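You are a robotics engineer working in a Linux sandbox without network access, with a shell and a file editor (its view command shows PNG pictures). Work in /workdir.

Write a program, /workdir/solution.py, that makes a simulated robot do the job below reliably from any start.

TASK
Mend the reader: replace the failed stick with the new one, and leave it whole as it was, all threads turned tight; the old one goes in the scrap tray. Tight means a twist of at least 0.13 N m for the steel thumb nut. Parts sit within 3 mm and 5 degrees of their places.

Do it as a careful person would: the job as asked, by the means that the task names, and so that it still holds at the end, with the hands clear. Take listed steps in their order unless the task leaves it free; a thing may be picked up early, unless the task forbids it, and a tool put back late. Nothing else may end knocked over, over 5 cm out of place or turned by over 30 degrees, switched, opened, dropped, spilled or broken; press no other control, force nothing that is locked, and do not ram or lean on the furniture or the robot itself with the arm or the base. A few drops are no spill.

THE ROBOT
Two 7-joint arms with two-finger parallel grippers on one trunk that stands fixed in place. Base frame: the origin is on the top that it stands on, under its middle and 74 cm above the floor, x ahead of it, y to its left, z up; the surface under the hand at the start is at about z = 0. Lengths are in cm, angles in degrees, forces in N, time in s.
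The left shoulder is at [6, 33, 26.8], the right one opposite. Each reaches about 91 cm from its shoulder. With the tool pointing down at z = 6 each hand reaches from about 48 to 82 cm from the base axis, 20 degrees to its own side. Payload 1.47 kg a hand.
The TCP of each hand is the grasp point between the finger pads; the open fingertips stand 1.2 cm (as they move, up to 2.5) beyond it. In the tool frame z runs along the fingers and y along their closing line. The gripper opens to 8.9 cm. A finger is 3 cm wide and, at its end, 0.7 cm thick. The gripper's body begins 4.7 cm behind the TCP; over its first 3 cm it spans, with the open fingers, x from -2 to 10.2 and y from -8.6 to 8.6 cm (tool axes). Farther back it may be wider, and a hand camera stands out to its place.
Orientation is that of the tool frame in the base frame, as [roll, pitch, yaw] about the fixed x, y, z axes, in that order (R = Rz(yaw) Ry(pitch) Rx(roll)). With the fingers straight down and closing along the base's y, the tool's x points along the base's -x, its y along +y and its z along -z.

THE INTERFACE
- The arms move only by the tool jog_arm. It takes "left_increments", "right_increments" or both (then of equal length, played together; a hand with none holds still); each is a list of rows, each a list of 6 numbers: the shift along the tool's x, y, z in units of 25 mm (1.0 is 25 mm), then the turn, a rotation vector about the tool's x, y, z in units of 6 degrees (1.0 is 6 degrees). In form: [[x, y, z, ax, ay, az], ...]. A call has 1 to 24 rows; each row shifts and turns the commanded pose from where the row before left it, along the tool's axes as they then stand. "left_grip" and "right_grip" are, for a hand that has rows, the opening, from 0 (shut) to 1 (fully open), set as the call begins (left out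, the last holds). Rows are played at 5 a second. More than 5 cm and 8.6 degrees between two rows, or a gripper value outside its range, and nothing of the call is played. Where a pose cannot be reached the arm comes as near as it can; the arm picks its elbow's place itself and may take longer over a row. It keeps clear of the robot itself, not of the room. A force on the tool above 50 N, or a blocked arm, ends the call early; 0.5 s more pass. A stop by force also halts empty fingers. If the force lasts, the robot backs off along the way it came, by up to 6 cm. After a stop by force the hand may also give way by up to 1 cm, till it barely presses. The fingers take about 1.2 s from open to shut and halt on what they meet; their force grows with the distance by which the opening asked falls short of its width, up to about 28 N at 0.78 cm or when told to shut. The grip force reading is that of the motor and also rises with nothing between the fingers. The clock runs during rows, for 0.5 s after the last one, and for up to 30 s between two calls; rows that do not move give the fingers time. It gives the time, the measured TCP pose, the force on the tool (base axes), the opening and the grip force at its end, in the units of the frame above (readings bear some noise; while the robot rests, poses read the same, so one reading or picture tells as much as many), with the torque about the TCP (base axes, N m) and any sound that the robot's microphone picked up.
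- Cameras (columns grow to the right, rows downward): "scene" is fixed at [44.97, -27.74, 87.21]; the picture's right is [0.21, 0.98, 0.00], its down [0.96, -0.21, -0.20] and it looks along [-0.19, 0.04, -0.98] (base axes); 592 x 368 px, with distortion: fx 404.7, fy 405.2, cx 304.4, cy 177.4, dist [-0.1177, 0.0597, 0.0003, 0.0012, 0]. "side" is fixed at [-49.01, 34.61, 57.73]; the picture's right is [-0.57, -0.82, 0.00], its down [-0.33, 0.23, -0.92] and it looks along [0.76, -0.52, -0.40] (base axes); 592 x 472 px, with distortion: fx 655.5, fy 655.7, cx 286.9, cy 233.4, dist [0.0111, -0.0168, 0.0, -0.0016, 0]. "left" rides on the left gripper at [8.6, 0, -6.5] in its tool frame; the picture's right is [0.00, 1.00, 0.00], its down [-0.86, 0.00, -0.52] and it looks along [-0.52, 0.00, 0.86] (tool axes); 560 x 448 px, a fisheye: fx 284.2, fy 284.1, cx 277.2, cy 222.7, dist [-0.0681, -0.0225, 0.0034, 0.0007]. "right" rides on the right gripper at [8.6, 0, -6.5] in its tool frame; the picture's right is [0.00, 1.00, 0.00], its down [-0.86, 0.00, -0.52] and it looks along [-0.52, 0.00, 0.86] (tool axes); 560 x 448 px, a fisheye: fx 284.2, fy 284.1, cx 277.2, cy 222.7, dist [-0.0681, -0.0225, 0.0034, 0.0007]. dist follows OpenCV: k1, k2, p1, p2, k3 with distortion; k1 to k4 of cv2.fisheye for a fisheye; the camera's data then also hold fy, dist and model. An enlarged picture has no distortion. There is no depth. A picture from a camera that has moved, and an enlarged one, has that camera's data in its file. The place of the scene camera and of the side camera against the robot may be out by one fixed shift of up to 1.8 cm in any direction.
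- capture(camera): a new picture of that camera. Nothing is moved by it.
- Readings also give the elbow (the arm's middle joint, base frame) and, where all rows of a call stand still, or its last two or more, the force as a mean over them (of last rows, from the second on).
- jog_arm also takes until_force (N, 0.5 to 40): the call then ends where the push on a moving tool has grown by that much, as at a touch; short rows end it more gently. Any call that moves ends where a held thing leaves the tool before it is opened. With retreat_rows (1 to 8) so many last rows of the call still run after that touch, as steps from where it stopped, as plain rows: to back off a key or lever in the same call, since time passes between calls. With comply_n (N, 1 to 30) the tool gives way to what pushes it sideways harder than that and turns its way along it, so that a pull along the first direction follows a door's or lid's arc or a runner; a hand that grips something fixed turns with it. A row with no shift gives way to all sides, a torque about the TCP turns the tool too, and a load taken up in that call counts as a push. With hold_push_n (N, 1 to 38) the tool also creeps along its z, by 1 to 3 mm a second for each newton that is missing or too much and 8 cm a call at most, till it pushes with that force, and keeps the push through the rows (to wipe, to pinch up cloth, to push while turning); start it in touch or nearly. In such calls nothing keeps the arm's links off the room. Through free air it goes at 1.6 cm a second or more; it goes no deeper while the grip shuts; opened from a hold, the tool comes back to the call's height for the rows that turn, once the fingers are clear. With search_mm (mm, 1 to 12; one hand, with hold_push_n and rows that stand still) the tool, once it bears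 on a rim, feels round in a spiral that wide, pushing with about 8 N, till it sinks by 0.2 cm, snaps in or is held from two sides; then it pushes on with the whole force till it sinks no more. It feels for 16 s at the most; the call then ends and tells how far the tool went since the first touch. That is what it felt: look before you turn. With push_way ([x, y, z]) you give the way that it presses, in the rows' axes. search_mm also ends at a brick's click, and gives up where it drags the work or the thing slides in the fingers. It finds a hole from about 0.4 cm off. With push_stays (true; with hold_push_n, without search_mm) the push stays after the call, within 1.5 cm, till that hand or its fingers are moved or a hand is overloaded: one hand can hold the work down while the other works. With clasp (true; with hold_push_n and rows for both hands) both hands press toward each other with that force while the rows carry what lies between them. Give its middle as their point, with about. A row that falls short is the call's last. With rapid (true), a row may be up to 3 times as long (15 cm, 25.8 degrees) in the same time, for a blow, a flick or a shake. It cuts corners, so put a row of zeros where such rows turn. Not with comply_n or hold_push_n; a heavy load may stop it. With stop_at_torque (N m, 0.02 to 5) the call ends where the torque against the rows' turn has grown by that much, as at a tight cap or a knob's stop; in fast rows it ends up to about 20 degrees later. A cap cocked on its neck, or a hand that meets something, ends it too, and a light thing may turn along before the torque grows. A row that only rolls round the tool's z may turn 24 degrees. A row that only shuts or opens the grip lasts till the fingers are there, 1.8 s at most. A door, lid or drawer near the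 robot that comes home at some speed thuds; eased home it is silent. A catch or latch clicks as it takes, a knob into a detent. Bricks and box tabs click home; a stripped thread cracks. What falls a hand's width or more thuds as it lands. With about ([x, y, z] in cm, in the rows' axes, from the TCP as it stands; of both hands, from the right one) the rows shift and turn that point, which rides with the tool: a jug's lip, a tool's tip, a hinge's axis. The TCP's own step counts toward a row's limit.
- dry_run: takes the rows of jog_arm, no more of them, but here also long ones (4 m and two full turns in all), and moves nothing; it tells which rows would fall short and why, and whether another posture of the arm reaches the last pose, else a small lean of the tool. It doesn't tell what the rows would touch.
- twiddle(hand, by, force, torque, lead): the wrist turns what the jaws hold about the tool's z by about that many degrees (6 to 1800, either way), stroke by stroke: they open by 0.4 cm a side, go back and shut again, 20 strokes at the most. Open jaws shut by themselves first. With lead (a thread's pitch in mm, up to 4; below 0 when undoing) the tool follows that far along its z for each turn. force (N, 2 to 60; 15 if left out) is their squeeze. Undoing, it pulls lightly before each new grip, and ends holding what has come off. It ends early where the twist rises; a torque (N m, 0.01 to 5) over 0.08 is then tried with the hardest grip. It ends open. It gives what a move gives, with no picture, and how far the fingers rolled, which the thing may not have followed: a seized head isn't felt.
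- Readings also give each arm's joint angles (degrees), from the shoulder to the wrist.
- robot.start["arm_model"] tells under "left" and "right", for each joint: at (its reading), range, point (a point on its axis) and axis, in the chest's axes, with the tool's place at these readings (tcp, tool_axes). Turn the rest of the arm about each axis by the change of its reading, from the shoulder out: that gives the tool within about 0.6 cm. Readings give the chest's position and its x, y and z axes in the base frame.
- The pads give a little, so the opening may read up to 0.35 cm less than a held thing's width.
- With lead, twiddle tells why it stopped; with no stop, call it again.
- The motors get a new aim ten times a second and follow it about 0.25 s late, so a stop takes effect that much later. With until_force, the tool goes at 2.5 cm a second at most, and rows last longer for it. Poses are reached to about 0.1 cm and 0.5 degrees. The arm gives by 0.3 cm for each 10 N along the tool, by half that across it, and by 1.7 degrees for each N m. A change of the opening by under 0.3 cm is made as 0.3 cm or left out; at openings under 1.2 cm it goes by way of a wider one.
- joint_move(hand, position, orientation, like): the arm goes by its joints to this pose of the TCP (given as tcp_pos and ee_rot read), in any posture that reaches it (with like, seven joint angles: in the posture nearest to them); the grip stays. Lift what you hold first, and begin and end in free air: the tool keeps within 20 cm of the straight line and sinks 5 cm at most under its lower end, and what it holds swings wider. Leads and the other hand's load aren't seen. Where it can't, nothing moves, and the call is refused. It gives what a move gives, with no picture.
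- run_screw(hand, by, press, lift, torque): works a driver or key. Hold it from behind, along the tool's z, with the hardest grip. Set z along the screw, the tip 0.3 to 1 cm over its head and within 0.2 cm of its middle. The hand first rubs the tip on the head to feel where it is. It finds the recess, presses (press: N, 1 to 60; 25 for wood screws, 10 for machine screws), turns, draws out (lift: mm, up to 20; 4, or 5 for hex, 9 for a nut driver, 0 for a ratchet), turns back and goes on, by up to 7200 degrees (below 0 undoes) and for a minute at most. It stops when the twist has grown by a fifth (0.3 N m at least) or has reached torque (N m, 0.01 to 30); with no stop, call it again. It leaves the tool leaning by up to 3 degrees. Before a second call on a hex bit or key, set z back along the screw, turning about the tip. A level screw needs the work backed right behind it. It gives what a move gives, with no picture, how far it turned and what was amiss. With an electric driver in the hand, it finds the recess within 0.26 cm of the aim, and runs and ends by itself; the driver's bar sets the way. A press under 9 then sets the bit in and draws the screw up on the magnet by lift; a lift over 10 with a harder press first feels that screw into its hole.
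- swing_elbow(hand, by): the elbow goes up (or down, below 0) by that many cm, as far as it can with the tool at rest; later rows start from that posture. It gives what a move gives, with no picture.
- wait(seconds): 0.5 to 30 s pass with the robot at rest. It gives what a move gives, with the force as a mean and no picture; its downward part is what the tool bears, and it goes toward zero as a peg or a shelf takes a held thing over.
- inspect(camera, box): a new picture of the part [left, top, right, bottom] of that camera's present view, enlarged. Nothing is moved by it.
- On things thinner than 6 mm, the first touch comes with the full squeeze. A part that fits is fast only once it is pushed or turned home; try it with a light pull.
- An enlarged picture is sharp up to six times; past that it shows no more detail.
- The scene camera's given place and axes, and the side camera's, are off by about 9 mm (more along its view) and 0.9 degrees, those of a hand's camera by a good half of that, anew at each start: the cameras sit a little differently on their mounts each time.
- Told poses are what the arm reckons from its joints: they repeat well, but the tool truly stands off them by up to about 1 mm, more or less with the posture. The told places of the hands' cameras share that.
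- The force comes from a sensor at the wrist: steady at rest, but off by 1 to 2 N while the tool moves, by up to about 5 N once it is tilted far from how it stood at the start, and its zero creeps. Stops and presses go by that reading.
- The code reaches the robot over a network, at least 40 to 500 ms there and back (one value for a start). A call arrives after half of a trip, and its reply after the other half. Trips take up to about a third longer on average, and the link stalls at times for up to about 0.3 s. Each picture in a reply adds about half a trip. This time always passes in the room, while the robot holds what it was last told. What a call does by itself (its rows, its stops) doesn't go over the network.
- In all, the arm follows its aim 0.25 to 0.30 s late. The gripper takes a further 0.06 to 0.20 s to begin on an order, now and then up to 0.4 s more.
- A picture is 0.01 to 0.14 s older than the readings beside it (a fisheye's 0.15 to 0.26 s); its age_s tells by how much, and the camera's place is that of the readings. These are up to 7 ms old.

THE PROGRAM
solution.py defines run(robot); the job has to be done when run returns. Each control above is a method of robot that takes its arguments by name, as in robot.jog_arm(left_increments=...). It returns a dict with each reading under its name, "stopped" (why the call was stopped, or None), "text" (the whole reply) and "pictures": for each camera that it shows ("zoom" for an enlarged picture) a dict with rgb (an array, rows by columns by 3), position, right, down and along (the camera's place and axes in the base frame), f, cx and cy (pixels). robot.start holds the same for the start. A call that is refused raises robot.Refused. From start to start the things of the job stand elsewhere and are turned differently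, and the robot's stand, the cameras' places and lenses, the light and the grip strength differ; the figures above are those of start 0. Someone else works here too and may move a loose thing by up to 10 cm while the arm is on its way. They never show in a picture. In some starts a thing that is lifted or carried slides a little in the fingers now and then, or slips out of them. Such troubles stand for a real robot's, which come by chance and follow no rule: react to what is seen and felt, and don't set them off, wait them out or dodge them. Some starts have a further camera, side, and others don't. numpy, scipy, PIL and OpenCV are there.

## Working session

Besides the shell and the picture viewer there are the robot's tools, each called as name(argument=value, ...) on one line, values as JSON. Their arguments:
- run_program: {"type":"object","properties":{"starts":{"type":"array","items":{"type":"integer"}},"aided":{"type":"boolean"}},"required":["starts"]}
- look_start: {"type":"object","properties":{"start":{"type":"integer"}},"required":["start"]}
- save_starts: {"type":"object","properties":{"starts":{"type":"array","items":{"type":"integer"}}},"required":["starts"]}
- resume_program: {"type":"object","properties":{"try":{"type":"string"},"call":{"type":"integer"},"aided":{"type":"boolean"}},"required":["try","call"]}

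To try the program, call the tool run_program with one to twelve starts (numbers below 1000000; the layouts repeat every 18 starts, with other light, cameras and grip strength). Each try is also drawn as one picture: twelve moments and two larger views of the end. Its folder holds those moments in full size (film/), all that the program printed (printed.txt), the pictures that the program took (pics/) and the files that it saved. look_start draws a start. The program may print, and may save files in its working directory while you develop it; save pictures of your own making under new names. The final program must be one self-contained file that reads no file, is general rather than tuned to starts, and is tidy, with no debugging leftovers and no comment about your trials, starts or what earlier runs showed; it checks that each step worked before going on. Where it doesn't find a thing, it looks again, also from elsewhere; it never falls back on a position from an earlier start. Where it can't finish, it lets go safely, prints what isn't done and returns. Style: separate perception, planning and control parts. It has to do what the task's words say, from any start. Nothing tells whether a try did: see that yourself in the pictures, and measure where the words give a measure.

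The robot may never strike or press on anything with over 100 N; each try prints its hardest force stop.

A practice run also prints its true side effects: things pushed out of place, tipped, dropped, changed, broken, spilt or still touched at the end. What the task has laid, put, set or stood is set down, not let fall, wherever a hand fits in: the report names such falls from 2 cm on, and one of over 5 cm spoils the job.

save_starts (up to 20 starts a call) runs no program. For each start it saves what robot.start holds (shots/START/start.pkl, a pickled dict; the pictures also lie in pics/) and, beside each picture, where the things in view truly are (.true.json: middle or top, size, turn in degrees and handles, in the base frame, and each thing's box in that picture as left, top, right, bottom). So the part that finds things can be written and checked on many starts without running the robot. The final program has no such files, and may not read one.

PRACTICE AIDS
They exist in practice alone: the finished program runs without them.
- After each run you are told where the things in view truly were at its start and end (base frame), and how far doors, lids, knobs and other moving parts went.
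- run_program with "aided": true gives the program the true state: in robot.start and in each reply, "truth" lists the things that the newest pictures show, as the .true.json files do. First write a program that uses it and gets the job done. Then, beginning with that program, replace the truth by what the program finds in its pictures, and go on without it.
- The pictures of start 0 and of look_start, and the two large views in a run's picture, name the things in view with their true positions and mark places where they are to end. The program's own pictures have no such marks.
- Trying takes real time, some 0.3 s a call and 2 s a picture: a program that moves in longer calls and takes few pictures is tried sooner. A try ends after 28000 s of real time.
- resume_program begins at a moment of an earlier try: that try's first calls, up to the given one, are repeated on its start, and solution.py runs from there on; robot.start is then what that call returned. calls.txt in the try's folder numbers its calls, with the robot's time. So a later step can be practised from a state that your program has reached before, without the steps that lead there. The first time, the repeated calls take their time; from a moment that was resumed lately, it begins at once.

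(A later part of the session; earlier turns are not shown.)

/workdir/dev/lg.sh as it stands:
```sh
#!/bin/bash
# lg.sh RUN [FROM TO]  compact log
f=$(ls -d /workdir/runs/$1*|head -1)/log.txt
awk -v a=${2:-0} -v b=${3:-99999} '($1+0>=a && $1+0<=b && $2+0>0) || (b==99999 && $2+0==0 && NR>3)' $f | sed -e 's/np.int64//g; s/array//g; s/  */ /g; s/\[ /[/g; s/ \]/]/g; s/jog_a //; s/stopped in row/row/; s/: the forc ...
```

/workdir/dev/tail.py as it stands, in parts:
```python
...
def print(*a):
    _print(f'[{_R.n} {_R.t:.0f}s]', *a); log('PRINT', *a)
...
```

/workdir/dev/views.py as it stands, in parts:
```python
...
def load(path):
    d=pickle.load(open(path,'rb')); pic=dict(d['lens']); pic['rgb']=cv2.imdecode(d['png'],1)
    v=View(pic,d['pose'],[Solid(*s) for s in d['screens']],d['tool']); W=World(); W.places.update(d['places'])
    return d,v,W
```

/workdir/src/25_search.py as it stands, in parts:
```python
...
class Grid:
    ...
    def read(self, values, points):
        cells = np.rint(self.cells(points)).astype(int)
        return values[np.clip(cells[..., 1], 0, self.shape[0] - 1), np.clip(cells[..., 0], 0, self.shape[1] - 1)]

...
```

```bash
cd /workdir; cat dev/tail.py
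```

```text
# ---------------------------------------------------------------- DEV TAIL (not in the final build)
import os, pickle, json, time, traceback
np.set_printoptions(precision=2, suppress=True, linewidth=200)
_LOG = None; _R = None; _print = print
TRUE = {"reader": "reader base", "hood": "fan hood", "heat sink": "heat sink", "plug": "retaining plug", "old stick": "failed stick",
        "new stick": "new stick", "tray": "scrap tray", "first nut": "steel thumb nut", "second nut": "steel thumb nut"}
MIDDLE = {"reader": (0, 0, 1.95), "hood": (0, 0, 1.2), "heat sink": (0, 0, .85), "plug": (0, 0, .22), "old stick": (-.28, 0, .4),
          "new stick": (-.28, 0, .4), "tray": (0, 0, 1.1), "first nut": (0, 0, .55), "second nut": (0, 0, .55)}
def log(*a):
    _LOG.write(f'{_R.n:4d} {_R.t:6.1f} ' + ' '.join(str(x) for x in a) + '\n'); _LOG.flush()
def print(*a):
    _print(f'[{_R.n} {_R.t:.0f}s]', *a); log('PRINT', *a)
def vs_truth(name, pose):
    T = [t for t in (_R.truth or []) if t['name'] == TRUE[name] and 'centre' in t]
    if not T: return ''
    c = carry(pose, MIDDLE[name]); t = min(T, key=lambda t: np.linalg.norm(c - t['centre']))
    dy = wrap(2 * (yaw_of(pose) - t['yaw'] + 90 * ('stick' in name))) / 2
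    return f"ERR {c - t['centre']} yaw {dy:.1f} tilt {t['tilt']}"
class Proxy:
    def __init__(s, robot):
        s.robot, s.Refused, s.n, s.t, s.truth, s.last = robot, robot.Refused, 0, robot.start['time_s'], robot.start.get('truth'), dict(robot.start)
        s.start = robot.start
    def __getattr__(s, name):
        def call(**k):
            s.n += 1
            try: r = getattr(s.robot, name)(**k)
            except s.Refused as e:
                log('REFUSED', name, e); raise
            s.t = r.get('time_s', s.t); s.truth = r.get('truth') or s.truth
            s.last.update({a: b for a, b in r.items() if a not in ('pictures', 'truth')})
            hands = [h for h in HANDS if h + '_increments' in k or k.get('hand') == h]
            for h in hands:
                rows = np.array(k.get(h + '_increments', [[0] * 6])) * Arm.ROW_UNITS
                opts = {a: (round(b * 8.9, 2) if a.endswith('grip') else b) for a, b in k.items() if not a.endswith('increments') and a not in ('hand', 'position', 'orientation', 'like', 'push_way')}
                log(' ', name[:5], h[0], len(rows), rows.sum(0), *[f'{a.split("_")[-1]}={b}' for a, b in opts.items()], '->', r[h + '_tcp_pos'], r[h + '_ee_rot'], 'F', r[h + '_force'], 'T', r[h + '_wrist_torque'], 'w', r[h + '_grip_width'],
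                    ('q ' + str(np.round(r[h + '_joint angles']).astype(int)) if np.abs(rows[:, :3]).sum() > 5 or name == 'joint_move' else ''), ('HEARD ' + str(r['heard'])) if r.get('heard') else '', ('STOP ' + r['stopped'][:110]) if r.get('stopped') else '')
            if not hands and name == 'wait': log('  wait', *[(r[h + '_force'], r[h + '_wrist_torque']) for h in HANDS], r.get('heard') or '')
            elif not hands and r.get('heard'): log('  HEARD', r['heard'])
            return r
        return call
def overlay(view, shape, pose, tag, others=()):
    o = Outline(view, shape, pose, 3, others); im = np.ascontiguousarray(view.rgb[:, :, ::-1])
    if len(o.points):
        e, s = o.nearest_edges(np.zeros(len(o.points)), 1.5); tol = max(1., .03 * view.scale(place_of(pose)))
        for p, ee, ss in zip(o.pixels, e, s):
            cv2.circle(im, tuple(int(v) for v in p * 16), 18, (0, 255, 0) if abs(ee) < tol and ss > .35 else (0, 0, 255), -1, cv2.LINE_AA, 4)
    cv2.putText(im, f'{_R.n} {tag}', (3, 16), 0, .55, (0, 255, 255), 2)
    cv2.imwrite(f'o_{_R.n:04d}.jpg', im)
_views = {}
def _keep(view, **k):
    pickle.dump(dict(lens=view.lens, png=cv2.imencode('.png', view.rgb)[1], pose=view.pose, tool=view.tool, truth=_R.truth, places=dict(_JOB.world.places),
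                     screens=[(s.normals, s.offsets) for s in view.screens if isinstance(s, Solid)], **k), open(f'v_{_R.n:04d}.pkl', 'wb'))
_view = Scout.view
def _v(self, arm, points=None):
    v = _views['last'] = _view(self, arm, points); return v
Scout.view = _v
_rate = Scout.rate
def _r(self, arm, name, guess, focus=None):
    rating, pose = _rate(self, arm, name, guess, focus)
    log('RATE', name, arm and arm.name, f'{rating:.2f}', place_of(pose), f'yaw {yaw_of(pose):.1f}', 'moved', between(guess, pose), vs_truth(name, pose))
    overlay(_views['last'], self.world.shape(name), pose, f'{name} {rating:.2f}', self.world.solids(without=[name, *self.world.riders(name)]))
    _keep(_views['last'], kind='rate', name=name, guess=guess, result=pose)
    return Sighting(rating, pose)
Scout.rate = _r
_refit = Scout.refit
def _f(self, arm, name, spans):
    before = self.world.pose(name); ok = _refit(self, arm, name, spans); pose = self.world.pose(name); fit = _views['fit']
    log('REFIT', name, 'on', self.world.parent(name), ok, f'rating {fit.found:.2f}', 'moved', between(before, fit.pose), vs_truth(name, fit.pose))
    overlay(_views['last'], SHAPES[name], fit.pose, f'refit {name} {fit.found:.2f}', self.world.solids(without=[name]))
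    _keep(_views['last'], kind='refit', name=name, guess=before, result=fit.pose, spans=spans)
    return ok
Scout.refit = _f
_fit_fallen = fit_fallen
def fit_fallen(views, shape, guess, others, random):
    t = time.process_time(); rating, pose = _fit_fallen(views, shape, guess, others, random); name = next(n for n, s in FALLEN_SHAPES.items() if s is shape)
    if rating > 0.4 or len(views) > 1: log('FALLEN', name, len(views), f'{rating:.2f}', place_of(pose), f'yaw {yaw_of(pose):.1f} lean {lean_of(pose):.1f}', vs_truth(name, pose))
    if _views.get('best', (0, 0))[0] != _R.n or rating > _views['best'][1]:
        _views['best'] = _R.n, rating
        overlay(views[-1], shape, pose, f'fallen {name} {rating:.2f}', others); _keep(views[-1], kind='fallen', name=name, guess=guess, result=pose)
    return Sighting(rating, pose)
_search_fallen = search_fallen
def search_fallen(view, name, middle, reach, height_at, count):
    r = _search_fallen(view, name, middle, reach, height_at, count)
    if count > 1:
        _keep(view, kind='search', name=name, middle=middle, reach=reach)
        log('SEARCH_FALLEN', name, middle, len(r), [(t['centre'], t['tilt']) for t in _R.truth or [] if t['name'] == TRUE[name] and 'centre' in t])
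    return r
_jog = Arm.jog; _carries = collections.Counter(); _armed = {}
def _j(self, steps, opening=None, **options):
    if self.load and self.load in _armed and len(steps) > 5:
        share = _armed.pop(self.load); k = max(2, int(share * len(steps))); _jog(self, steps[:k]); log('INJECT DROP', self.load, place_of(self.world.pose(self.load)))
        w = GRASPS[self.load].width
        for width in (w + 1.6, w + 1.6, w - 1):
            self.call('jog_arm', **{self.name + '_increments': [[0] * 6], self.name + '_grip': width / 8.9})
        self.track(self.aim, 'the held thing left the tool'); return 'left'
    return _jog(self, steps, opening, **options)
Arm.jog = _j
_carry_to = Handler.carry_to
def _c(self, arm, places, swing=0.0):
    _carries[arm.load] += 1
    for item in str(_CFG.get('drop', '')).split(','):
        f = item.split(':')
        if len(f) == 4 and os.getcwd().endswith('start' + f[0]) and f[1] == arm.load and int(f[2]) == _carries[arm.load]: _armed[arm.load] = float(f[3])
    return _carry_to(self, arm, places, swing)
Handler.carry_to = _c
_best_fit = best_fit
def best_fit(*a, **k):
    r = _best_fit(*a, **k); _views['fit'] = Fit(r[1], 0, r[0]); return r
_fit_mount = fit_mount
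def fit_mount(views, shape, poses, mount):
    r = _fit_mount(views, shape, poses, mount)
    log('MOUNT', len(views), between(mount, r[0]), f'miss {r[2]:.2f}', place_of(r[1]), yaw_of(r[1]).round(2), vs_truth('reader', r[1])); return r
def _trace(cls, name, show=lambda a, r: ''):
    f = getattr(cls, name)
    def g(self, *a, **k):
        t = time.process_time()
        try: r = f(self, *a, **k)
        except Failure as e:
            log('FAIL in', name, e); raise
        log(name.upper(), show(a, r), f'cpu {time.process_time() - t:.1f}'); return r
    setattr(cls, name, g)
_trace(Planner, 'route', lambda a, r: (a[0], place_of(a[1]), f'top {max(p[2, 3] for p in r[0]):.1f} cost {r[1]:.1f}'))
_trace(Planner, 'approach', lambda a, r: (r[1].round(), f'{r[2]:.1f}'))
_trace(Planner, 'choose_visit', lambda a, r: r); _trace(Planner, 'choose_pair', lambda a, r: r)
for _n in ('come_down', 'close_on', 'set_down', 'thread_on', 'slide_on', 'confirm', 'move_part'): _trace(Handler, _n, lambda a, r: r)
for _n in ('run_down', 'join_in', 'press_plug', 'plug_holds'): _trace(Job, _n, lambda a, r: r)
_trace(Mover, 'travel', lambda a, r: r or 'BLOCKED')
for _n in ('find', 'discover', 'find_fallen'): _trace(Scout, _n, lambda a, r: a[-1])
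_trace(Scout, 'locate', lambda a, r: r or 'MOVED')
for _n in ('urge', 'bear'): _trace(Arm, _n, lambda a, r: (r, [(h, x.push) for h, x in _JOB.arms.items() if not x.at_rest]))
def _floor_png(job):
    f = job.floor; im = np.zeros((*f.grid.shape, 3), np.uint8); im[f.known] = 90; im[f.clutter] = (0, 0, 200)
    im[..., 1] = np.maximum(im[..., 1], np.clip(f.terrain(job.world) * 25, 0, 255)); cv2.imwrite('floor.png', im.transpose(1, 0, 2))
def _state(job):
    return dict(places=dict(job.world.places), floor={k: getattr(job.floor, k) for k in ('known', 'clutter', 'heights')}, n=_R.n, t=_R.t, last=dict(_R.last), aims={h: a.aim for h, a in job.arms.items()},
                arms={h: (a.mount, a.at_rest) for h, a in job.arms.items()}, extra={k: v for k, v in job.__dict__.items() if k not in ('world', 'floor', 'arms', 'planner', 'parking', 'overhead', 'robot', 'fallen')})
_Job = Job
class Job(_Job):
    def __init__(self, robot):
        global _JOB
        _JOB = self; super().__init__(robot); self.first_step = 0
        if _STATE:
            self.world.places.update(_STATE['places']); self.floor.__dict__.update(_STATE['floor']); self.__dict__.update(_STATE['extra'])
            for h, a in self.arms.items():
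                a.mount, a.at_rest = _STATE['arms'][h]; a.camera.doubt = self.overhead.doubt = 0; a.read(_STATE['last']); a.aim = _STATE.get('aims', {}).get(h, a.pose)
            self.first_step = _CFG['step']
    def steps(self):
        def wrapped(i, label, step):
            def go():
                pickle.dump(_state(self), open(f'state_{i:02d}.pkl', 'wb')); log('=====', i, label); _print(f'== {i} [{_R.n} {_R.t:.0f}s] {label}')
                if i >= _CFG.get('stop', 99): raise SystemExit
                if i == _CFG.get('probe_step', self.first_step) and _CFG.get('probe') and os.getcwd().endswith(str(_CFG.get('probe_start', ''))):
                    exec(open(_CFG['probe']).read(), globals(), {'job': self, 'robot': _R})
                step(); _floor_png(self)
            return go
        return [(label, wrapped(i, label, step)) for i, (label, step) in enumerate(super().steps())][self.first_step:]
    def let_go(self):
        log(traceback.format_exc())
        if not _CFG.get('no_let_go'): super().let_go()
_run = run
def run(robot):
    global _LOG, _R, _STATE, _CFG
    _CFG = CONFIG; _LOG = open('log.txt', 'w'); _R = Proxy(robot); _STATE = None
    if robot.start['time_s'] > 0:
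        d = '/workdir/runs/' + _CFG['run']; _R.start = pickle.load(open(d + '/start.pkl', 'rb')); _STATE = pickle.load(open(f"{d}/state_{_CFG['step']:02d}.pkl", 'rb')); _R.n = _STATE['n']; _R.last = dict(_STATE['last'])
        assert abs(_STATE['t'] - robot.start['time_s']) < 1, (_STATE['t'], robot.start['time_s'])
    pickle.dump(dict(_R.start), open('start.pkl', 'wb')); t = time.time()
    try: _run(_R)
    except SystemExit: pass
    except Exception: log(traceback.format_exc()); _print(traceback.format_exc()[-1500:])
    _print(f'END calls {_R.n} sim {_R.t:.0f} real {time.time() - t:.0f} cpu {time.process_time():.0f}')
```

```bash
cd /workdir; dev/lg.sh 037_start67 162 224 | cut -c1-200
```

```text
 162 290.6 r 5 [-0.01 0.01 -4.5 0 0 0] -> [27.21, -12.68, 10.26] [179.9, 0.1, -54.6] F [0.1, 0.1, -0.1] T [-0.02, 0.02, -0.01] w 3.15 
 162 290.6 ===== 2 put the first nut aside
 162 290.6 CHOOSE_VISIT ('right', (1))
 163 292.1 r 1 [0 0 0 0 0 0] grip=3.2 -> [27.21, -12.68, 10.26] [179.9, 0.1, -54.6] F [0.2, -0.2, -0.2] T [0.02, 0.03, -0.01] w 3.15 
 163 292.1 ROUTE ('right', ([27.22, -12.63, 10.73]), 'top 10.7 cost 0.1')
 163 292.1 APPROACH (([44., -35., -0., 130., -0., 85., 122.]), '0.1')
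 164 294.6 r 9 [-0.04 -0.03 -0.45 0.14 0.15 23.6] -> [27.25, -12.58, 10.71] [-179.9, -0.4, -78.3] F [0.3, 0.0, 0.0] T [0.01, 0.04, 0.0] w 3.15 
 164 294.6 TRAVEL True
 165 294.6 RATE reader right 0.93 [25.55 -4.87 -0.02] yaw 101.7 moved [-0.05 0.05 -0.02 0.02 0.1 -0.09] ERR [-0.05 0.04 -0.07] yaw -0.3 tilt 0
 165 294.6 LOCATE True
 166 296.6 r 6 [0.06 0.07 2.1 -0.08 -0.06 0.06] force=6 -> [27.25, -12.66, 8.63] [-179.9, -0.4, -78.3] F [0.2, 0.2, -0.4] T [-0.02, 0.02, -0.01] w 3.15 
 167 298.9 r 8 [0 0.02 2.4 -0.04 -0.09 0] force=5 -> [27.23, -12.65, 6.24] [179.9, 0.0, -78.3] F [0.2, 0.1, -0.6] T [0.0, 0.03, 0.0] w 3.15 
 167 298.9 COME_DOWN True
 168 300.1 r 1 [0 0 0 0 0 0] grip=1.1 -> [27.23, -12.65, 6.25] [179.9, 0.0, -78.3] F [0.3, -0.1, 0.0] T [-0.01, 0.03, 0.0] w 2.15 
 168 300.1 CLOSE_ON True
 169 302.7 r 10 [-0.01 -0.03 -2.22 -0.04 -0.05 0] force=9 -> [27.16, -12.6, 8.54] [-180.0, 0.0, -78.3] F [0.5, -0.2, -0.3] T [0.03, 0.06, 0.0] w 2.15 
 169 302.7 ROUTE ('right', ([49.06, 15.7 , 5.86]), 'top 13.3 cost 0.0')
 169 302.7 APPROACH (([48., 0., 0., 98., -0., 82., 67.]), '0.0')
 170 308.4 r 24 [-8.08 -27.98 -4.84 0.03 -0.08 -50.08] -> [45.77, 10.69, 13.39] [179.8, -0.1, -28.3] F [-0.4, -2.1, 0.7] T [-0.1, 0.01, 0.03] w 2.15 q [40 29 10 94 -6 58 80] 
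 171 310.9 r 10 [1. -5.91 7.46 -0.02 -0.02 -10.02] -> [49.22, 15.94, 7.93] [-179.0, -0.2, -18.1] F [-0.5, -2.0, 0.8] T [0.01, 0.01, 0.04] w 2.11 q [41 45 10 78 -8 57 71] STOP row 10 (right hand): the 
 172 312.1 wait ([0.2, 0.3, -0.3], [-0.04, 0.02, 0.01]) ([-0.6, -0.5, 0.0], [-0.01, -0.04, 0.04]) 
 172 312.1 ROUTE ('right', ([49.06, 15.7 , 5.86]), 'top 7.9 cost 0.0')
 172 312.1 APPROACH (([50., 0., -1., 98., 0., 82., 67.]), '0.0')
 172 312.1 ROUTE ('right', ([37.78, 2.98, 34.]), 'top 34.0 cost 0.0')
 173 317.8 r 24 [-6.77 15.57 -26.23 -1. -0.2 0] -> [37.78, 3.09, 34.1] [179.5, 0.2, -18.2] F [0.2, 0.1, -0.7] T [-0.02, 0.02, -0.01] w 2.11 q [37 1 12 97 0 82 67] 
 174 318.8 r 2 [0 0 0 0 0 0] -> [37.78, 3.11, 34.08] [179.5, 0.2, -18.2] F [0.4, 0.2, -0.7] T [-0.03, 0.06, -0.01] w 2.11 
 175 319.8 joint r 1 [0 0 0 0 0 0] -> [37.78, 2.93, 34.04] [179.8, -0.1, -18.2] F [0.3, -0.1, -0.5] T [0.02, 0.04, 0.0] w 2.11 q [37 0 12 98 0 82 67] 
 175 319.8 ROUTE ('right', ([49.06, 15.7 , 5.86]), 'top 34.0 cost 0.0')
 176 325.5 r 24 [6.73 -15.67 24.47 0.06 -0.13 0] -> [48.94, 15.68, 9.25] [179.9, 0.3, -18.2] F [0.1, 0.2, -2.0] T [-0.03, 0.03, 0.01] w 2.11 q [41 44 10 77 -8 60 71] 
 177 326.6 r 3 [0.01 0 3.66 0 0 0] -> [49.07, 15.78, 7.98] [-179.3, 0.0, -18.1] F [-0.2, -0.6, 0.3] T [-0.01, 0.03, 0.04] w 2.11 STOP row 3 (right hand): the force on the tool passed its limit at 50 N
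 178 327.7 wait ([0.4, 0.2, -0.1], [-0.03, 0.06, 0.01]) ([-0.7, 0.0, -0.3], [-0.02, 0.02, 0.04]) 
 178 327.7 ROUTE ('right', ([49.06, 15.7 , 5.86]), 'top 8.0 cost 0.0')
 178 327.7 APPROACH (([49., 0., -1., 98., -0., 82., 67.]), '0.0')
 178 327.7 ROUTE ('right', ([37.78, 2.98, 34.]), 'top 34.0 cost 0.0')
 179 333.4 r 24 [-6.76 15.46 -26.12 -0.7 0 0] -> [37.73, 3.12, 34.08] [179.7, 0.3, -18.2] F [0.4, 0.1, -0.7] T [-0.01, 0.06, 0.01] w 2.11 q [37 1 12 97 0 82 67] 
 180 334.4 r 2 [0 0 0 0 0 0] -> [37.73, 3.14, 34.06] [179.7, 0.3, -18.2] F [0.2, 0.0, -0.5] T [0.0, 0.03, 0.01] w 2.11 
 181 335.5 joint r 1 [0 0 0 0 0 0] -> [37.79, 2.94, 33.99] [180.0, 0.0, -18.2] F [0.4, 0.2, -0.6] T [-0.04, 0.06, -0.01] w 2.11 q [36 0 12 98 0 81 67] 
 181 335.5 ROUTE ('right', ([49.06, 15.7 , 5.86]), 'top 34.0 cost 0.0')
 182 341.0 r 24 [6.74 -15.63 24.48 0 -0.1 0] -> [48.94, 15.74, 9.56] [-179.9, -0.1, -18.2] F [0.1, 0.1, -0.5] T [-0.03, 0.01, 0.0] w 2.11 q [42 43 10 77 -8 60 71] 
 183 342.2 r 3 [0.01 0 3.66 0 0 0] -> [49.53, 16.08, 7.81] [-177.9, -1.0, -17.8] F [-1.6, -5.2, 22.4] T [0.32, -0.32, 0.27] w 2.11 
 183 342.2 TRAVEL BLOCKED
 183 342.2 ROUTE ('right', ([50.61, 9.71, 5.86]), 'top 7.8 cost 0.6')
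 183 342.2 APPROACH (([-25., 1., 69., 98., -1., 82., -175.]), '0.1')
 184 347.9 r 24 [-1.93 2.24 0.84 0.41 -4.4 -146.35] -> [49.64, 11.84, 5.05] [-176.7, -0.1, 128.3] F [0.6, 0.2, -0.2] T [0.01, 0.08, -0.01] w 2.11 q [20 50 36 81 -30 62 -66] 
 185 351.9 r 17 [-0.61 -2.12 1.04 -0.63 -1.09 -93.16] -> [49.99, 9.35, 4.07] [179.9, -2.4, -138.8] F [1.7, 0.6, 0.3] T [0.03, 0.12, -0.08] w 2.11 
 185 351.9 ROUTE ('right', ([50.61, 9.71, 5.86]), 'top 6.3 cost 0.1')
 185 351.9 APPROACH (([-40., 4., 87., 98., -4., 82., -175.]), '0.1')
 185 351.9 ROUTE ('right', ([40.59, 0.29, 34.]), 'top 34.0 cost 2.3')
 186 357.6 r 24 [13.76 -0.62 -29.62 -0.04 -2.39 0.19] -> [40.46, 0.33, 34.04] [-179.8, -0.2, -138.9] F [0.2, -0.1, -0.7] T [0.01, 0.03, 0.0] w 2.11 q [-38 20 95 97 -20 85 -162] 
 187 358.4 r 1 [0 0 0 0 0 0] -> [40.46, 0.33, 34.02] [-179.8, -0.2, -138.9] F [0.2, 0.1, -0.8] T [-0.01, 0.02, 0.01] w 2.11 
 188 359.2 joint r 1 [0 0 0 0 0 0] -> [40.64, 0.18, 34.02] [-179.8, -0.1, -138.4] F [0.4, 0.2, -0.5] T [-0.04, 0.06, 0.01] w 2.11 q [-38 22 96 97 -22 86 -161] 
 188 359.2 ROUTE ('right', ([50.61, 9.71, 5.86]), 'top 34.0 cost 0.1')
 189 364.8 r 24 [-13.75 0.54 28.15 -0.06 -0.13 -0.06] -> [50.55, 9.78, 5.81] [179.9, 0.2, -138.3] F [0.1, 0.1, -0.9] T [-0.01, 0.01, 0.0] w 2.11 q [6 54 53 87 -47 63 -152] 
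 189 364.8 TRAVEL True
 190 364.8 REFIT first nut on right False rating 0.35 moved [0.04 0 0.12 0.01 -4.89 0] ERR [0.22 0.26 -0.27] yaw 76.7 tilt 31
 191 364.8 REFIT first nut on right True rating 0.97 moved [-0.22 0.01 0.52 -0.02 -24.95 0] ERR [-0.12 -0.03 0.07] yaw 76.7 tilt 31
 192 367.1 r 5 [-1.22 -0.04 0.16 0.01 24.98 -0.02] -> [51.2, 10.45, 5.59] [180.0, -21.5, -137.9] F [0.3, 0.2, -0.3] T [-0.03, 0.05, 0.0] w 2.11 
 193 368.0 r 2 [-0.27 -0.17 0 -0.14 3.35 0.28] -> [51.2, 10.45, 5.59] [180.0, -21.5, -137.9] F [0.5, 0.0, -0.1] T [0.0, 0.07, -0.01] w 2.11 
 194 368.8 r 2 [-0.27 -0.17 0 -0.14 3.35 0.28] -> [51.21, 10.45, 5.59] [180.0, -21.5, -137.9] F [0.4, 0.1, -0.1] T [-0.02, 0.05, -0.01] w 2.11 
 195 370.0 r 7 [-1.06 -0.16 1.89 -0.14 3.35 0.28] force=5 -> [51.17, 10.28, 5.24] [179.8, -21.8, -137.8] F [0.6, 0.0, -0.7] T [-0.03, 0.12, -0.02] w 2.11 
 196 375.6 r 24 [-1.21 -0.06 2. 0.01 2.61 0.32] force=3.5 -> [50.96, 10.13, 3.33] [-179.8, -22.7, -138.4] F [0.4, 0.0, -0.1] T [0.02, 0.05, -0.02] w 2.11 
 197 377.4 r 5 [-0.21 -0.01 0.33 0 0.44 0.05] force=3.5 -> [50.85, 10.07, 3.09] [-179.8, -23.0, -138.4] F [0.4, 0.3, -0.4] T [-0.04, 0.06, 0.0] w 2.11 
 197 377.4 SET_DOWN True
 198 378.8 r 1 [0 0 0 0 0 0] grip=3.2 -> [50.86, 10.06, 3.09] [-179.8, -23.0, -138.4] F [0.4, 0.1, -0.3] T [-0.03, 0.07, 0.0] w 3.15 
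 199 379.8 r 5 [1.76 -0.01 -4.14 0 0 0] -> [50.78, 10.02, 4.19] [-179.8, -23.0, -138.4] F [0.3, 0.0, -0.1] T [-0.01, 0.06, 0.0] w 3.15 q [39 75 18 27 -15 102 -174] 
 199 379.8 FAIL in move_part the right arm falls short
 199 379.8 PRINT Trouble: the right arm falls short; trying another way.
 199 379.8 CHOOSE_VISIT ('right', (1)) cpu 1.5
 200 382.2 r 1 [0 0 0 0 0 0] grip=3.2 -> [50.78, 10.02, 4.18] [-179.8, -23.0, -138.4] F [0.3, -0.2, -0.2] T [0.01, 0.06, -0.02] w 3.15 
 200 382.2 ROUTE ('right', ([50.59, 9.69, 7.33]), 'top 7.3 cost 1.0')
 200 382.2 APPROACH (([-27., 1., 72., 98., -1., 82., -175.]), '0.2')
 201 384.9 r 9 [1.42 -0.12 -2.85 -0.16 -23. -0.15] -> [50.62, 9.7, 7.33] [179.8, -0.3, -138.2] F [0.2, 0.1, -0.2] T [-0.03, 0.03, 0.0] w 3.15 
 201 384.9 TRAVEL True
 202 384.9 RATE first nut right 0.98 [50.1 9.52 0] yaw 41.8 moved [-0.48 0.19 0 0 0 0] ERR [0 0.02 -0.05] yaw 71.8 tilt 0
 202 384.9 LOCATE True
 203 386.9 r 6 [0.48 0.19 2.1 0.06 -0.09 0] force=6 -> [50.07, 9.45, 5.19] [180.0, 0.1, -138.2] F [0.5, 0.0, -0.3] T [-0.01, 0.07, 0.0] w 3.15 
 204 388.9 r 7 [-0.02 0.01 2.39 0 0.03 0] force=5 -> [50.15, 9.49, 2.85] [179.9, 0.0, -138.3] F [1.6, 1.1, 0.2] T [-0.04, 0.14, -0.07] w 3.15 
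 204 388.9 COME_DOWN True
 205 390.4 r 1 [0 0 0 0 0 0] grip=1.1 -> [50.13, 9.49, 2.82] [179.9, -0.1, -138.4] F [0.6, 1.1, -0.2] T [-0.08, 0.06, -0.03] w 2.15 
 205 390.4 CLOSE_ON True
 206 393.0 r 10 [0.01 -0.01 -2.19 -0.05 0.07 0.12] force=9 -> [50.12, 9.47, 5.01] [179.9, 0.0, -138.3] F [0.5, 0.3, -0.8] T [-0.05, 0.07, 0.01] w 2.15 
 206 393.0 ROUTE ('right', ([50.55, 15.63, 5.82]), 'top 6.2 cost 1.4')
 206 393.0 APPROACH (([46., 0., 1., 98., -0., 82., 126.]), '0.2')
 207 398.6 r 24 [-0.1 1.66 -1.2 0.01 -0.17 91.6] -> [50.29, 11.29, 6.18] [-180.0, -0.2, 130.0] F [0.2, 0.1, -0.7] T [0.0, 0.04, 0.0] w 2.15 
 208 404.1 r 24 [1.79 -0.12 0 -0.05 -0.06 100] -> [50.38, 13.33, 6.13] [-179.7, 0.0, 30.1] F [0.2, -0.4, -0.5] T [0.02, 0.07, 0.03] w 2.15 
 209 409.5 r 24 [-0.49 -1.75 0 -0.11 0 100] -> [50.54, 15.38, 6.25] [179.9, 0.5, -70.0] F [1.4, -2.0, 0.2] T [0.08, 0.14, 0.07] w 2.15 
 210 411.1 r 5 [-0.17 -0.06 0.4 -0.01 0 8.33] -> [50.6, 15.58, 6.04] [179.7, 0.6, -78.4] F [1.8, -2.3, 2.5] T [0.16, 0.27, 0.07] w 2.15 
 210 411.1 TRAVEL True
 211 411.1 REFIT first nut on right True rating 0.94 moved [-0.04 0.02 0.02 -0.05 0.98 0] ERR [-0.03 -0.03 -0.01] yaw 72.6 tilt 1
 212 412.3 r 2 [-0.06 0.01 0 0.25 -0.28 -0.1] -> [50.62, 15.59, 6.05] [-179.8, 0.5, -78.4] F [2.9, -2.6, 2.4] T [0.18, 0.32, 0.07] w 2.15 
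 213 413.5 r 8 [0.02 0.01 2.74 -0.08 -0.12 -0.03] force=5 -> [50.61, 15.64, 6.0] [-179.8, 0.7, -78.1] F [1.0, -1.5, -0.2] T [0.08, 0.08, 0.06] w 2.15 STOP row 3 (right hand) touch
 214 414.7 wait ([0.2, -0.2, -0.2], [0.03, 0.03, 0.01]) ([0.5, 0.1, -1.0], [-0.02, 0.06, 0.0]) 
 214 414.7 SET_DOWN False
 215 415.9 r 3 [-0.03 -0.01 -2.5 0 0 0] -> [50.48, 15.68, 8.44] [-179.8, 0.6, -78.1] F [0.2, 0.0, -0.6] T [0.0, 0.01, 0.01] w 2.15 
 215 415.9 MOVE_PART False cpu 2.0
 215 415.9 ROUTE ('right', ([55.06, 9.65, 5.8]), 'top 8.4 cost 0.0')
 215 415.9 APPROACH (([40., 0., 1., 98., -0., 82., 59.]), '0.0')
 216 419.7 r 14 [7.15 0.23 2.59 -1.02 -0.29 -59.8] -> [54.97, 9.64, 5.81] [179.8, 0.7, -18.7] F [0.4, 0.3, -0.6] T [-0.05, 0.06, 0.01] w 2.15 q [54 48 -19 77 17 58 50] 
 216 419.7 TRAVEL True
 217 419.7 REFIT first nut on right True rating 0.96 moved [-0.05 0.01 0.04 -0.03 0.44 0] ERR [0.1 -0.12 0] yaw 72.3 tilt 1
 218 420.9 r 2 [0 -0.03 -0.01 0.02 -0.49 -0.12] -> [54.98, 9.65, 5.81] [179.7, 1.6, -18.5] F [0.5, 0.1, -0.7] T [-0.02, 0.08, 0.01] w 2.15 
 219 423.1 r 8 [0.08 -0.02 2.55 0.07 0.08 -0.06] force=5 -> [54.97, 9.65, 3.2] [-180.0, 1.2, -18.5] F [0.3, 0.1, -0.5] T [-0.03, 0.05, 0.02] w 2.15 
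 220 425.6 r 10 [0.04 -0.01 0.88 -0.02 -0.04 -0.06] force=3.5 -> [55.01, 9.65, 2.82] [-180.0, 1.2, -18.5] F [0.2, -0.1, -0.3] T [0.03, 0.05, 0.01] w 2.15 STOP row 9 (right hand) touch
 221 426.9 wait ([0.2, -0.1, -0.3], [0.01, 0.03, 0.01]) ([0.1, 0.4, -0.7], [-0.05, 0.04, 0.01]) 
 221 426.9 SET_DOWN True
 222 428.1 r 1 [0 0 0 0 0 0] grip=3.2 -> [55.02, 9.65, 2.82] [-180.0, 1.2, -18.5] F [0.2, 0.2, -0.7] T [-0.01, 0.03, 0.0] w 3.15 
 223 429.8 r 5 [-0.09 0 -4.5 0 0 0] -> [54.96, 9.66, 7.3] [-180.0, 1.2, -18.5] F [0.3, 0.2, -0.7] T [-0.01, 0.04, 0.01] w 3.15 
 224 429.8 REFIT first nut on None True rating 0.98 moved [0.09 0.03 0 0 0.02 0] ERR [-0.04 -0.07 -0.05] yaw 72.7 tilt 0
 224 429.8 CONFIRM True
 224 429.8 MOVE_PART True
 224 429.8 ===== 3 undo the second nut
 224 429.8 CHOOSE_VISIT ('right', (0))
```

View /workdir/runs/037_start67/film.png

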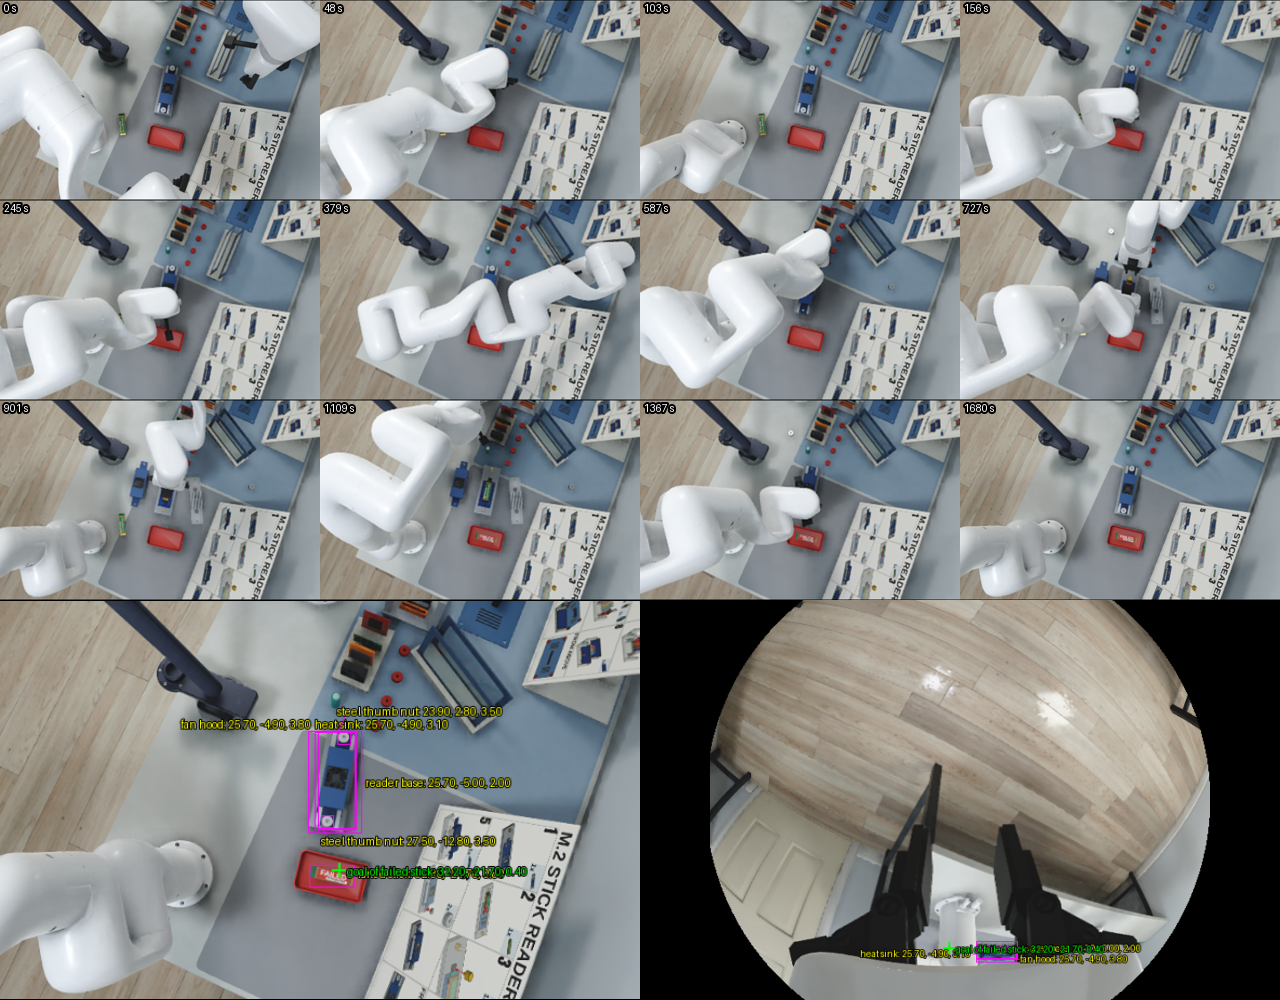

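```bash
cd /workdir; cat dev/views.py | head -60; ls runs/037_start67/pics | head -8; cat dev/t_table.py | head -40
```

```text
exec(open('/workdir/dev/offline.py').read())
def load(path):
    d=pickle.load(open(path,'rb')); pic=dict(d['lens']); pic['rgb']=cv2.imdecode(d['png'],1)
    v=View(pic,d['pose'],[Solid(*s) for s in d['screens']],d['tool']); W=World(); W.places.update(d['places'])
    return d,v,W
000_left.json
000_left.png
000_right.json
000_right.png
000_scene.json
000_scene.png
000_side.json
000_side.png
exec(open('/workdir/dev/views.py').read())
TRUE = {"reader": "reader base", "hood": "fan hood", "heat sink": "heat sink", "plug": "retaining plug", "old stick": "failed stick","new stick": "new stick", "tray": "scrap tray", "first nut": "steel thumb nut", "second nut": "steel thumb nut"}
MIDDLE = {"reader": (0, 0, 1.95), "hood": (0, 0, 1.2), "heat sink": (0, 0, .85), "plug": (0, 0, .22), "old stick": (-.28, 0, .4),"new stick": (-.28, 0, .4), "tray": (0, 0, 1.1), "first nut": (0, 0, .55), "second nut": (0, 0, .55)}
def err(d,name,pose):
    T=[t for t in (d['truth'] or []) if t['name']==TRUE[name] and 'centre' in t]
    if not T: return np.nan
    c=carry(pose,MIDDLE[name]); return min(np.linalg.norm((c-t['centre'])[:2]) for t in T)
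if __name__=='__main__':
  rows=[]
  for run in sys.argv[1:]:
    for f in sorted(glob.glob(f'/workdir/runs/{run}*/v_*.pkl')):
        try: d,v,W=load(f)
        except Exception: continue
        if d['kind']=='search': continue
        name=d['name']; pose=d['result']
        shape=W.shape(name) if d['kind']=='rate' else SHAPES[name] if d['kind']=='refit' else FALLEN_SHAPES[name]
        others=W.solids(without=[name,*W.riders(name)])
        if d['kind']!='refit': others=[s.grown(.15) for s in others]
        fit=fit_shape([v],shape,pose,np.zeros(6),(.01,.01,.01,.1,.1,.1),others)
        solids=[s.moved(pose) for s in shape.solids]+list(others); cols={}
        for colour,spots in shape.spots.items():
            p=carry(pose,spots+[0,0,.02]); p=p[v.sees(p,solids)]
            if len(p): cols[colour]=v.colours(v.project(p)[None])[0]
        rows.append(dict(f=f[14:],kind=d['kind'],name=name,hand=d['tool'] is not None,found=fit.found,seen=fit.seen,colour=colour_match(v,shape,pose,others),cols=cols,err=err(d,name,pose)))
  pickle.dump(rows,open('/tmp/table.pkl','wb')); print(len(rows))
```

```bash
cd /workdir; cat src/20_vision.py | sed -n 1,110p
```

```text
# ======================================================================================
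# Perception
# ======================================================================================

def camera_pose(picture):
    pose = np.eye(4)
    axes = np.column_stack([picture["right"], picture["down"], picture["along"]])
    pose[:3, :3] = Rotation.from_matrix(axes).as_matrix()
    pose[:3, 3] = picture["position"]
    return pose


class View:
    """A picture, the camera that took it and the bodies that may stand in its way."""

    def __init__(self, picture, pose, screens=(), tool=None):
        self.lens = {key: value for key, value in picture.items() if key != "rgb"}
        self.rgb = np.ascontiguousarray(picture["rgb"])
        self.pose, self.screens, self.tool = pose, list(screens), tool
        self.size = np.array(self.rgb.shape[1::-1])
        self.smooth = cv2.GaussianBlur(self.rgb.astype(np.float32), (0, 0), 1.0)

    @property
    def eye(self):
        return self.pose[:3, 3]

    def project(self, points):
        return project(self.lens, self.pose, points)

    def scale(self, point):
        """Pixels for each cm at this point."""
        return self.lens["f"] / np.linalg.norm(point - self.eye)

    def sees(self, points, solids=(), border=3):
        pixels = self.project(points)
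        seen = ((pixels > border) & (pixels < self.size - 1 - border)).all(1)
        seen &= unit(points - self.eye) @ self.pose[:3, 2] > 0.45
        for solid in itertools.chain(solids, self.screens):
            seen[seen] = ~solid.hides(points[seen], self.eye)
        return seen

    def colours(self, pixels):
        """The smoothed colours at an array of pixels of shape (rows, columns, 2)."""
        return cv2.remap(self.smooth, pixels.astype(np.float32), None, cv2.INTER_LINEAR,
                         borderMode=cv2.BORDER_REPLICATE)


def project(lens, pose, points):
    local = (points - pose[:3, 3]) @ pose[:3, :3]
    xy = local[..., :2] / np.maximum(local[..., 2:], 1e-3)
    model, k = lens.get("model"), lens.get("dist")
    if model == "fisheye":
        radius = np.maximum(np.linalg.norm(xy, axis=-1, keepdims=True), 1e-9)
        angle = np.arctan(radius)
        xy = xy / radius * angle * np.polyval([k[3], k[2], k[1], k[0], 1], angle ** 2)
    elif k is not None:
        x, y = xy[..., 0], xy[..., 1]
        square = np.minimum(x * x + y * y, 4.0)
        gain = np.polyval([k[4], k[1], k[0], 1], square)
        xy = np.stack([x * gain + 2 * k[2] * x * y + k[3] * (square + 2 * x * x),
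                       y * gain + k[2] * (square + 2 * y * y) + 2 * k[3] * x * y], -1)
    return xy * [lens["f"], lens.get("fy", lens["f"])] + [lens["cx"], lens["cy"]]


class Camera:
    """Takes whole or enlarged pictures with one of the robot's cameras.

    doubt: how far its told place may be off along its view, as long as it is not calibrated.
    """

    def __init__(self, robot, name, doubt):
        picture = robot.start["pictures"][name]
        self.robot, self.name, self.doubt = robot, name, doubt
        self.first = View(picture, camera_pose(picture))

    def view(self, pose, screens, points=None, tool=None):
        """A view from this pose, enlarged to the points if there are any."""
        if points is None:
            return View(self.robot.capture(camera=self.name)["pictures"][self.name], pose, screens, tool)
        size = self.first.size
        pixels = np.clip(project(self.first.lens, pose, points), 0, size)
        low, high = pixels.min(0), pixels.max(0)
        half = np.minimum(max((high - low)[0] / 2, (high - low)[1] / 1.6, 45) * np.array([1, 0.8]), size / 2 - 1)
        middle = np.clip((low + high) / 2, half, size - half)
        box = [int(value) for value in (*(middle - half), *(middle + half))]
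        return View(self.robot.inspect(camera=self.name, box=box)["pictures"]["zoom"], pose, screens, tool)


class Outline:
    """The edge points of a shape that one view shows, and the picture's contrast across them."""

    PITCH = 0.5     # pixels between the samples across an edge

    def __init__(self, view, shape, pose, reach, others=()):
        points, tangents, weights = shape.edges_for(carry(inverse(pose), view.eye))
        world = carry(pose, points)
        solids = [solid.moved(pose) for solid in shape.solids] + list(others)
        seen = view.sees(world, solids)
        self.view, self.points, self.weights = view, points[seen], weights[seen]
        self.share = weights[seen].sum() / weights.sum()
        self.pixels = view.project(world[seen])
        along = unit(view.project(world[seen] + 0.01 * tangents[seen] @ pose[:3, :3].T) - self.pixels)
        self.normals = np.c_[-along[:, 1], along[:, 0]]
        self.half = int(np.ceil((reach + 3) / self.PITCH))
        self.offsets = np.arange(-self.half, self.half + 1) * self.PITCH
        self.contrast = np.zeros((len(self.points), len(self.offsets)), np.float32)
        if len(self.points):
            across = self.pixels[:, None] + self.offsets[None, :, None] * self.normals[:, None]
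            colours = np.mean([view.colours(across + step * along[:, None]) for step in (-2, 0, 2)], 0)
            slope = np.gradient(colours, self.PITCH, axis=1)
```

```bash
cd /workdir; cat dev/offline.py; cat > dev/t_floor.py <<'E'
exec(open('/workdir/dev/views.py').read())
import json
# usage: t_floor.py RUN...  -> picture of floor map beside the rectified scene
def scene_view(run, st):
    fs=sorted(glob.glob(f'/workdir/runs/{run}/pics/*_scene.png'))
    fs=[f for f in fs if int(os.path.basename(f)[:3])>0]
    return fs
for run in sys.argv[1:]:
    print(run, [os.path.basename(f) for f in scene_view(run,None)][:12])
    st=pickle.load(open(f'/workdir/runs/{run}/state_02.pkl','rb')); print(st['extra'].keys())
E
python3 dev/t_floor.py 037_start67; cat runs/037_start67/calls.txt | grep -n scene | head
```

```text
import sys,pickle,time,glob
for f in sorted(glob.glob('/workdir/src/[0-3]*.py')): exec(compile(open(f).read(),f,'exec'))
sys.path.insert(0,'/workdir/dev'); from truth import things
np.set_printoptions(precision=2,suppress=True,linewidth=170)
def sheet(ims,cols,out='/workdir/dev/m.png'):
    h=max(i.shape[0] for i in ims); w=max(i.shape[1] for i in ims)
    ims=[np.pad(i,((0,h-i.shape[0]),(0,w-i.shape[1]),(0,0))) for i in ims]
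    while len(ims)%cols: ims.append(np.zeros_like(ims[0]))
    cv2.imwrite(out,np.vstack([np.hstack(ims[i:i+cols]) for i in range(0,len(ims),cols)]))
def start(i): return pickle.load(open(f'/workdir/shots/{i}/start.pkl','rb'))
def true_world(i):
    T={t['name']:t for t in things(i)}; w=World()
    c=lambda n:T[n].get('centre',T[n].get('top'))[:2]
    w.put('reader',flat(*c('reader base'),0,T['reader base']['yaw']))
    for n in SEATS:
        if n!='new stick': w.put(n,SEATS[n],'reader')
    w.put('tray',flat(*c('scrap tray'),0,T['scrap tray']['yaw']))
    w.put('new stick',flat(*c('new stick'),0,T['new stick']['yaw']-90)@shift(0.28))
    return w
def draw(view,shape,pose,k=1.6,name=''):
    o=Outline(view,shape,pose,3); im=cv2.resize(view.rgb[:,:,::-1],None,fx=k,fy=k,interpolation=cv2.INTER_CUBIC)
    if len(o.points):
        e,s=o.nearest_edges(np.zeros(len(o.points)),1.5)
        for p,ee,ss in zip(o.pixels,e,s):
            cv2.circle(im,tuple(int(v) for v in ((p+.5)*k-.5)*16),20,(0,255,0) if abs(ee)<1 and ss>.35 else (0,0,255),-1,cv2.LINE_AA,4)
    cv2.putText(im,name,(3,14),0,.5,(0,255,255),1)
    return imTraceback (most recent call last):
  File "/workdir/dev/t_floor.py", line 9, in <module>
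    print(run, [os.path.basename(f) for f in scene_view(run,None)][:12])
                                             ~~~~~~~~~~^^^^^^^^^^
  File "/workdir/dev/t_floor.py", line 6, in scene_view
    fs=[f for f in fs if int(os.path.basename(f)[:3])>0]
                             ^^
NameError: name 'os' is not defined. Did you mean: 'fs'? Or did you forget to import 'os'?
```

```bash
cd /workdir; ls runs/037_start67/pics | wc -l; ls runs/037_start67/pics | grep -v json | head -50 | tr '\n' ' '; grep -n -E 'capture|inspect' runs/037_start67/calls.txt | head -30 | cut -c1-100
```

```text
228
000_left.png 000_right.png 000_scene.png 000_side.png 009_scene.png 010_zoom.png 011_scene.png 016_right.png 017_zoom.png 020_zoom.png 022_zoom.png 025_zoom.png 027_zoom.png 030_zoom.png 039_left.png 040_zoom.png 043_zoom.png 045_zoom.png 048_zoom.png 050_zoom.png 053_zoom.png 058_scene.png 059_zoom.png 060_scene.png 061_zoom.png 062_scene.png 063_zoom.png 064_scene.png 070_zoom.png 194_zoom.png 223_zoom.png 224_zoom.png 236_zoom.png 246_zoom.png 252_zoom.png 260_zoom.png 264_zoom.png 378_zoom.png 385_zoom.png 392_zoom.png 395_zoom.png 402_zoom.png 409_zoom.png 412_zoom.png 418_zoom.png 426_zoom.png 428_zoom.png 429_zoom.png 433_zoom.png 438_zoom.png 7:7 18.3 s capture
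8:8 19.3 s inspect
9:9 19.9 s capture
13:13 31.0 s capture
14:14 31.7 s inspect
16:16 35.0 s inspect
18:18 39.1 s inspect
20:20 41.7 s inspect
22:22 44.3 s inspect
24:24 48.3 s inspect
31:31 71.2 s capture
32:32 71.9 s inspect
34:34 74.9 s inspect
36:36 78.9 s inspect
38:38 81.5 s inspect
40:40 84.0 s inspect
42:42 88.0 s inspect
46:46 102.0 s capture
47:47 102.6 s inspect
48:48 103.2 s capture
49:49 103.9 s inspect
50:50 104.1 s capture
51:51 104.9 s inspect
52:52 105.5 s capture
57:57 117.8 s inspect
165:165 294.7 s inspect
190:190 364.9 s inspect
191:191 365.1 s inspect
202:202 385.0 s inspect
211:211 411.2 s inspect
```

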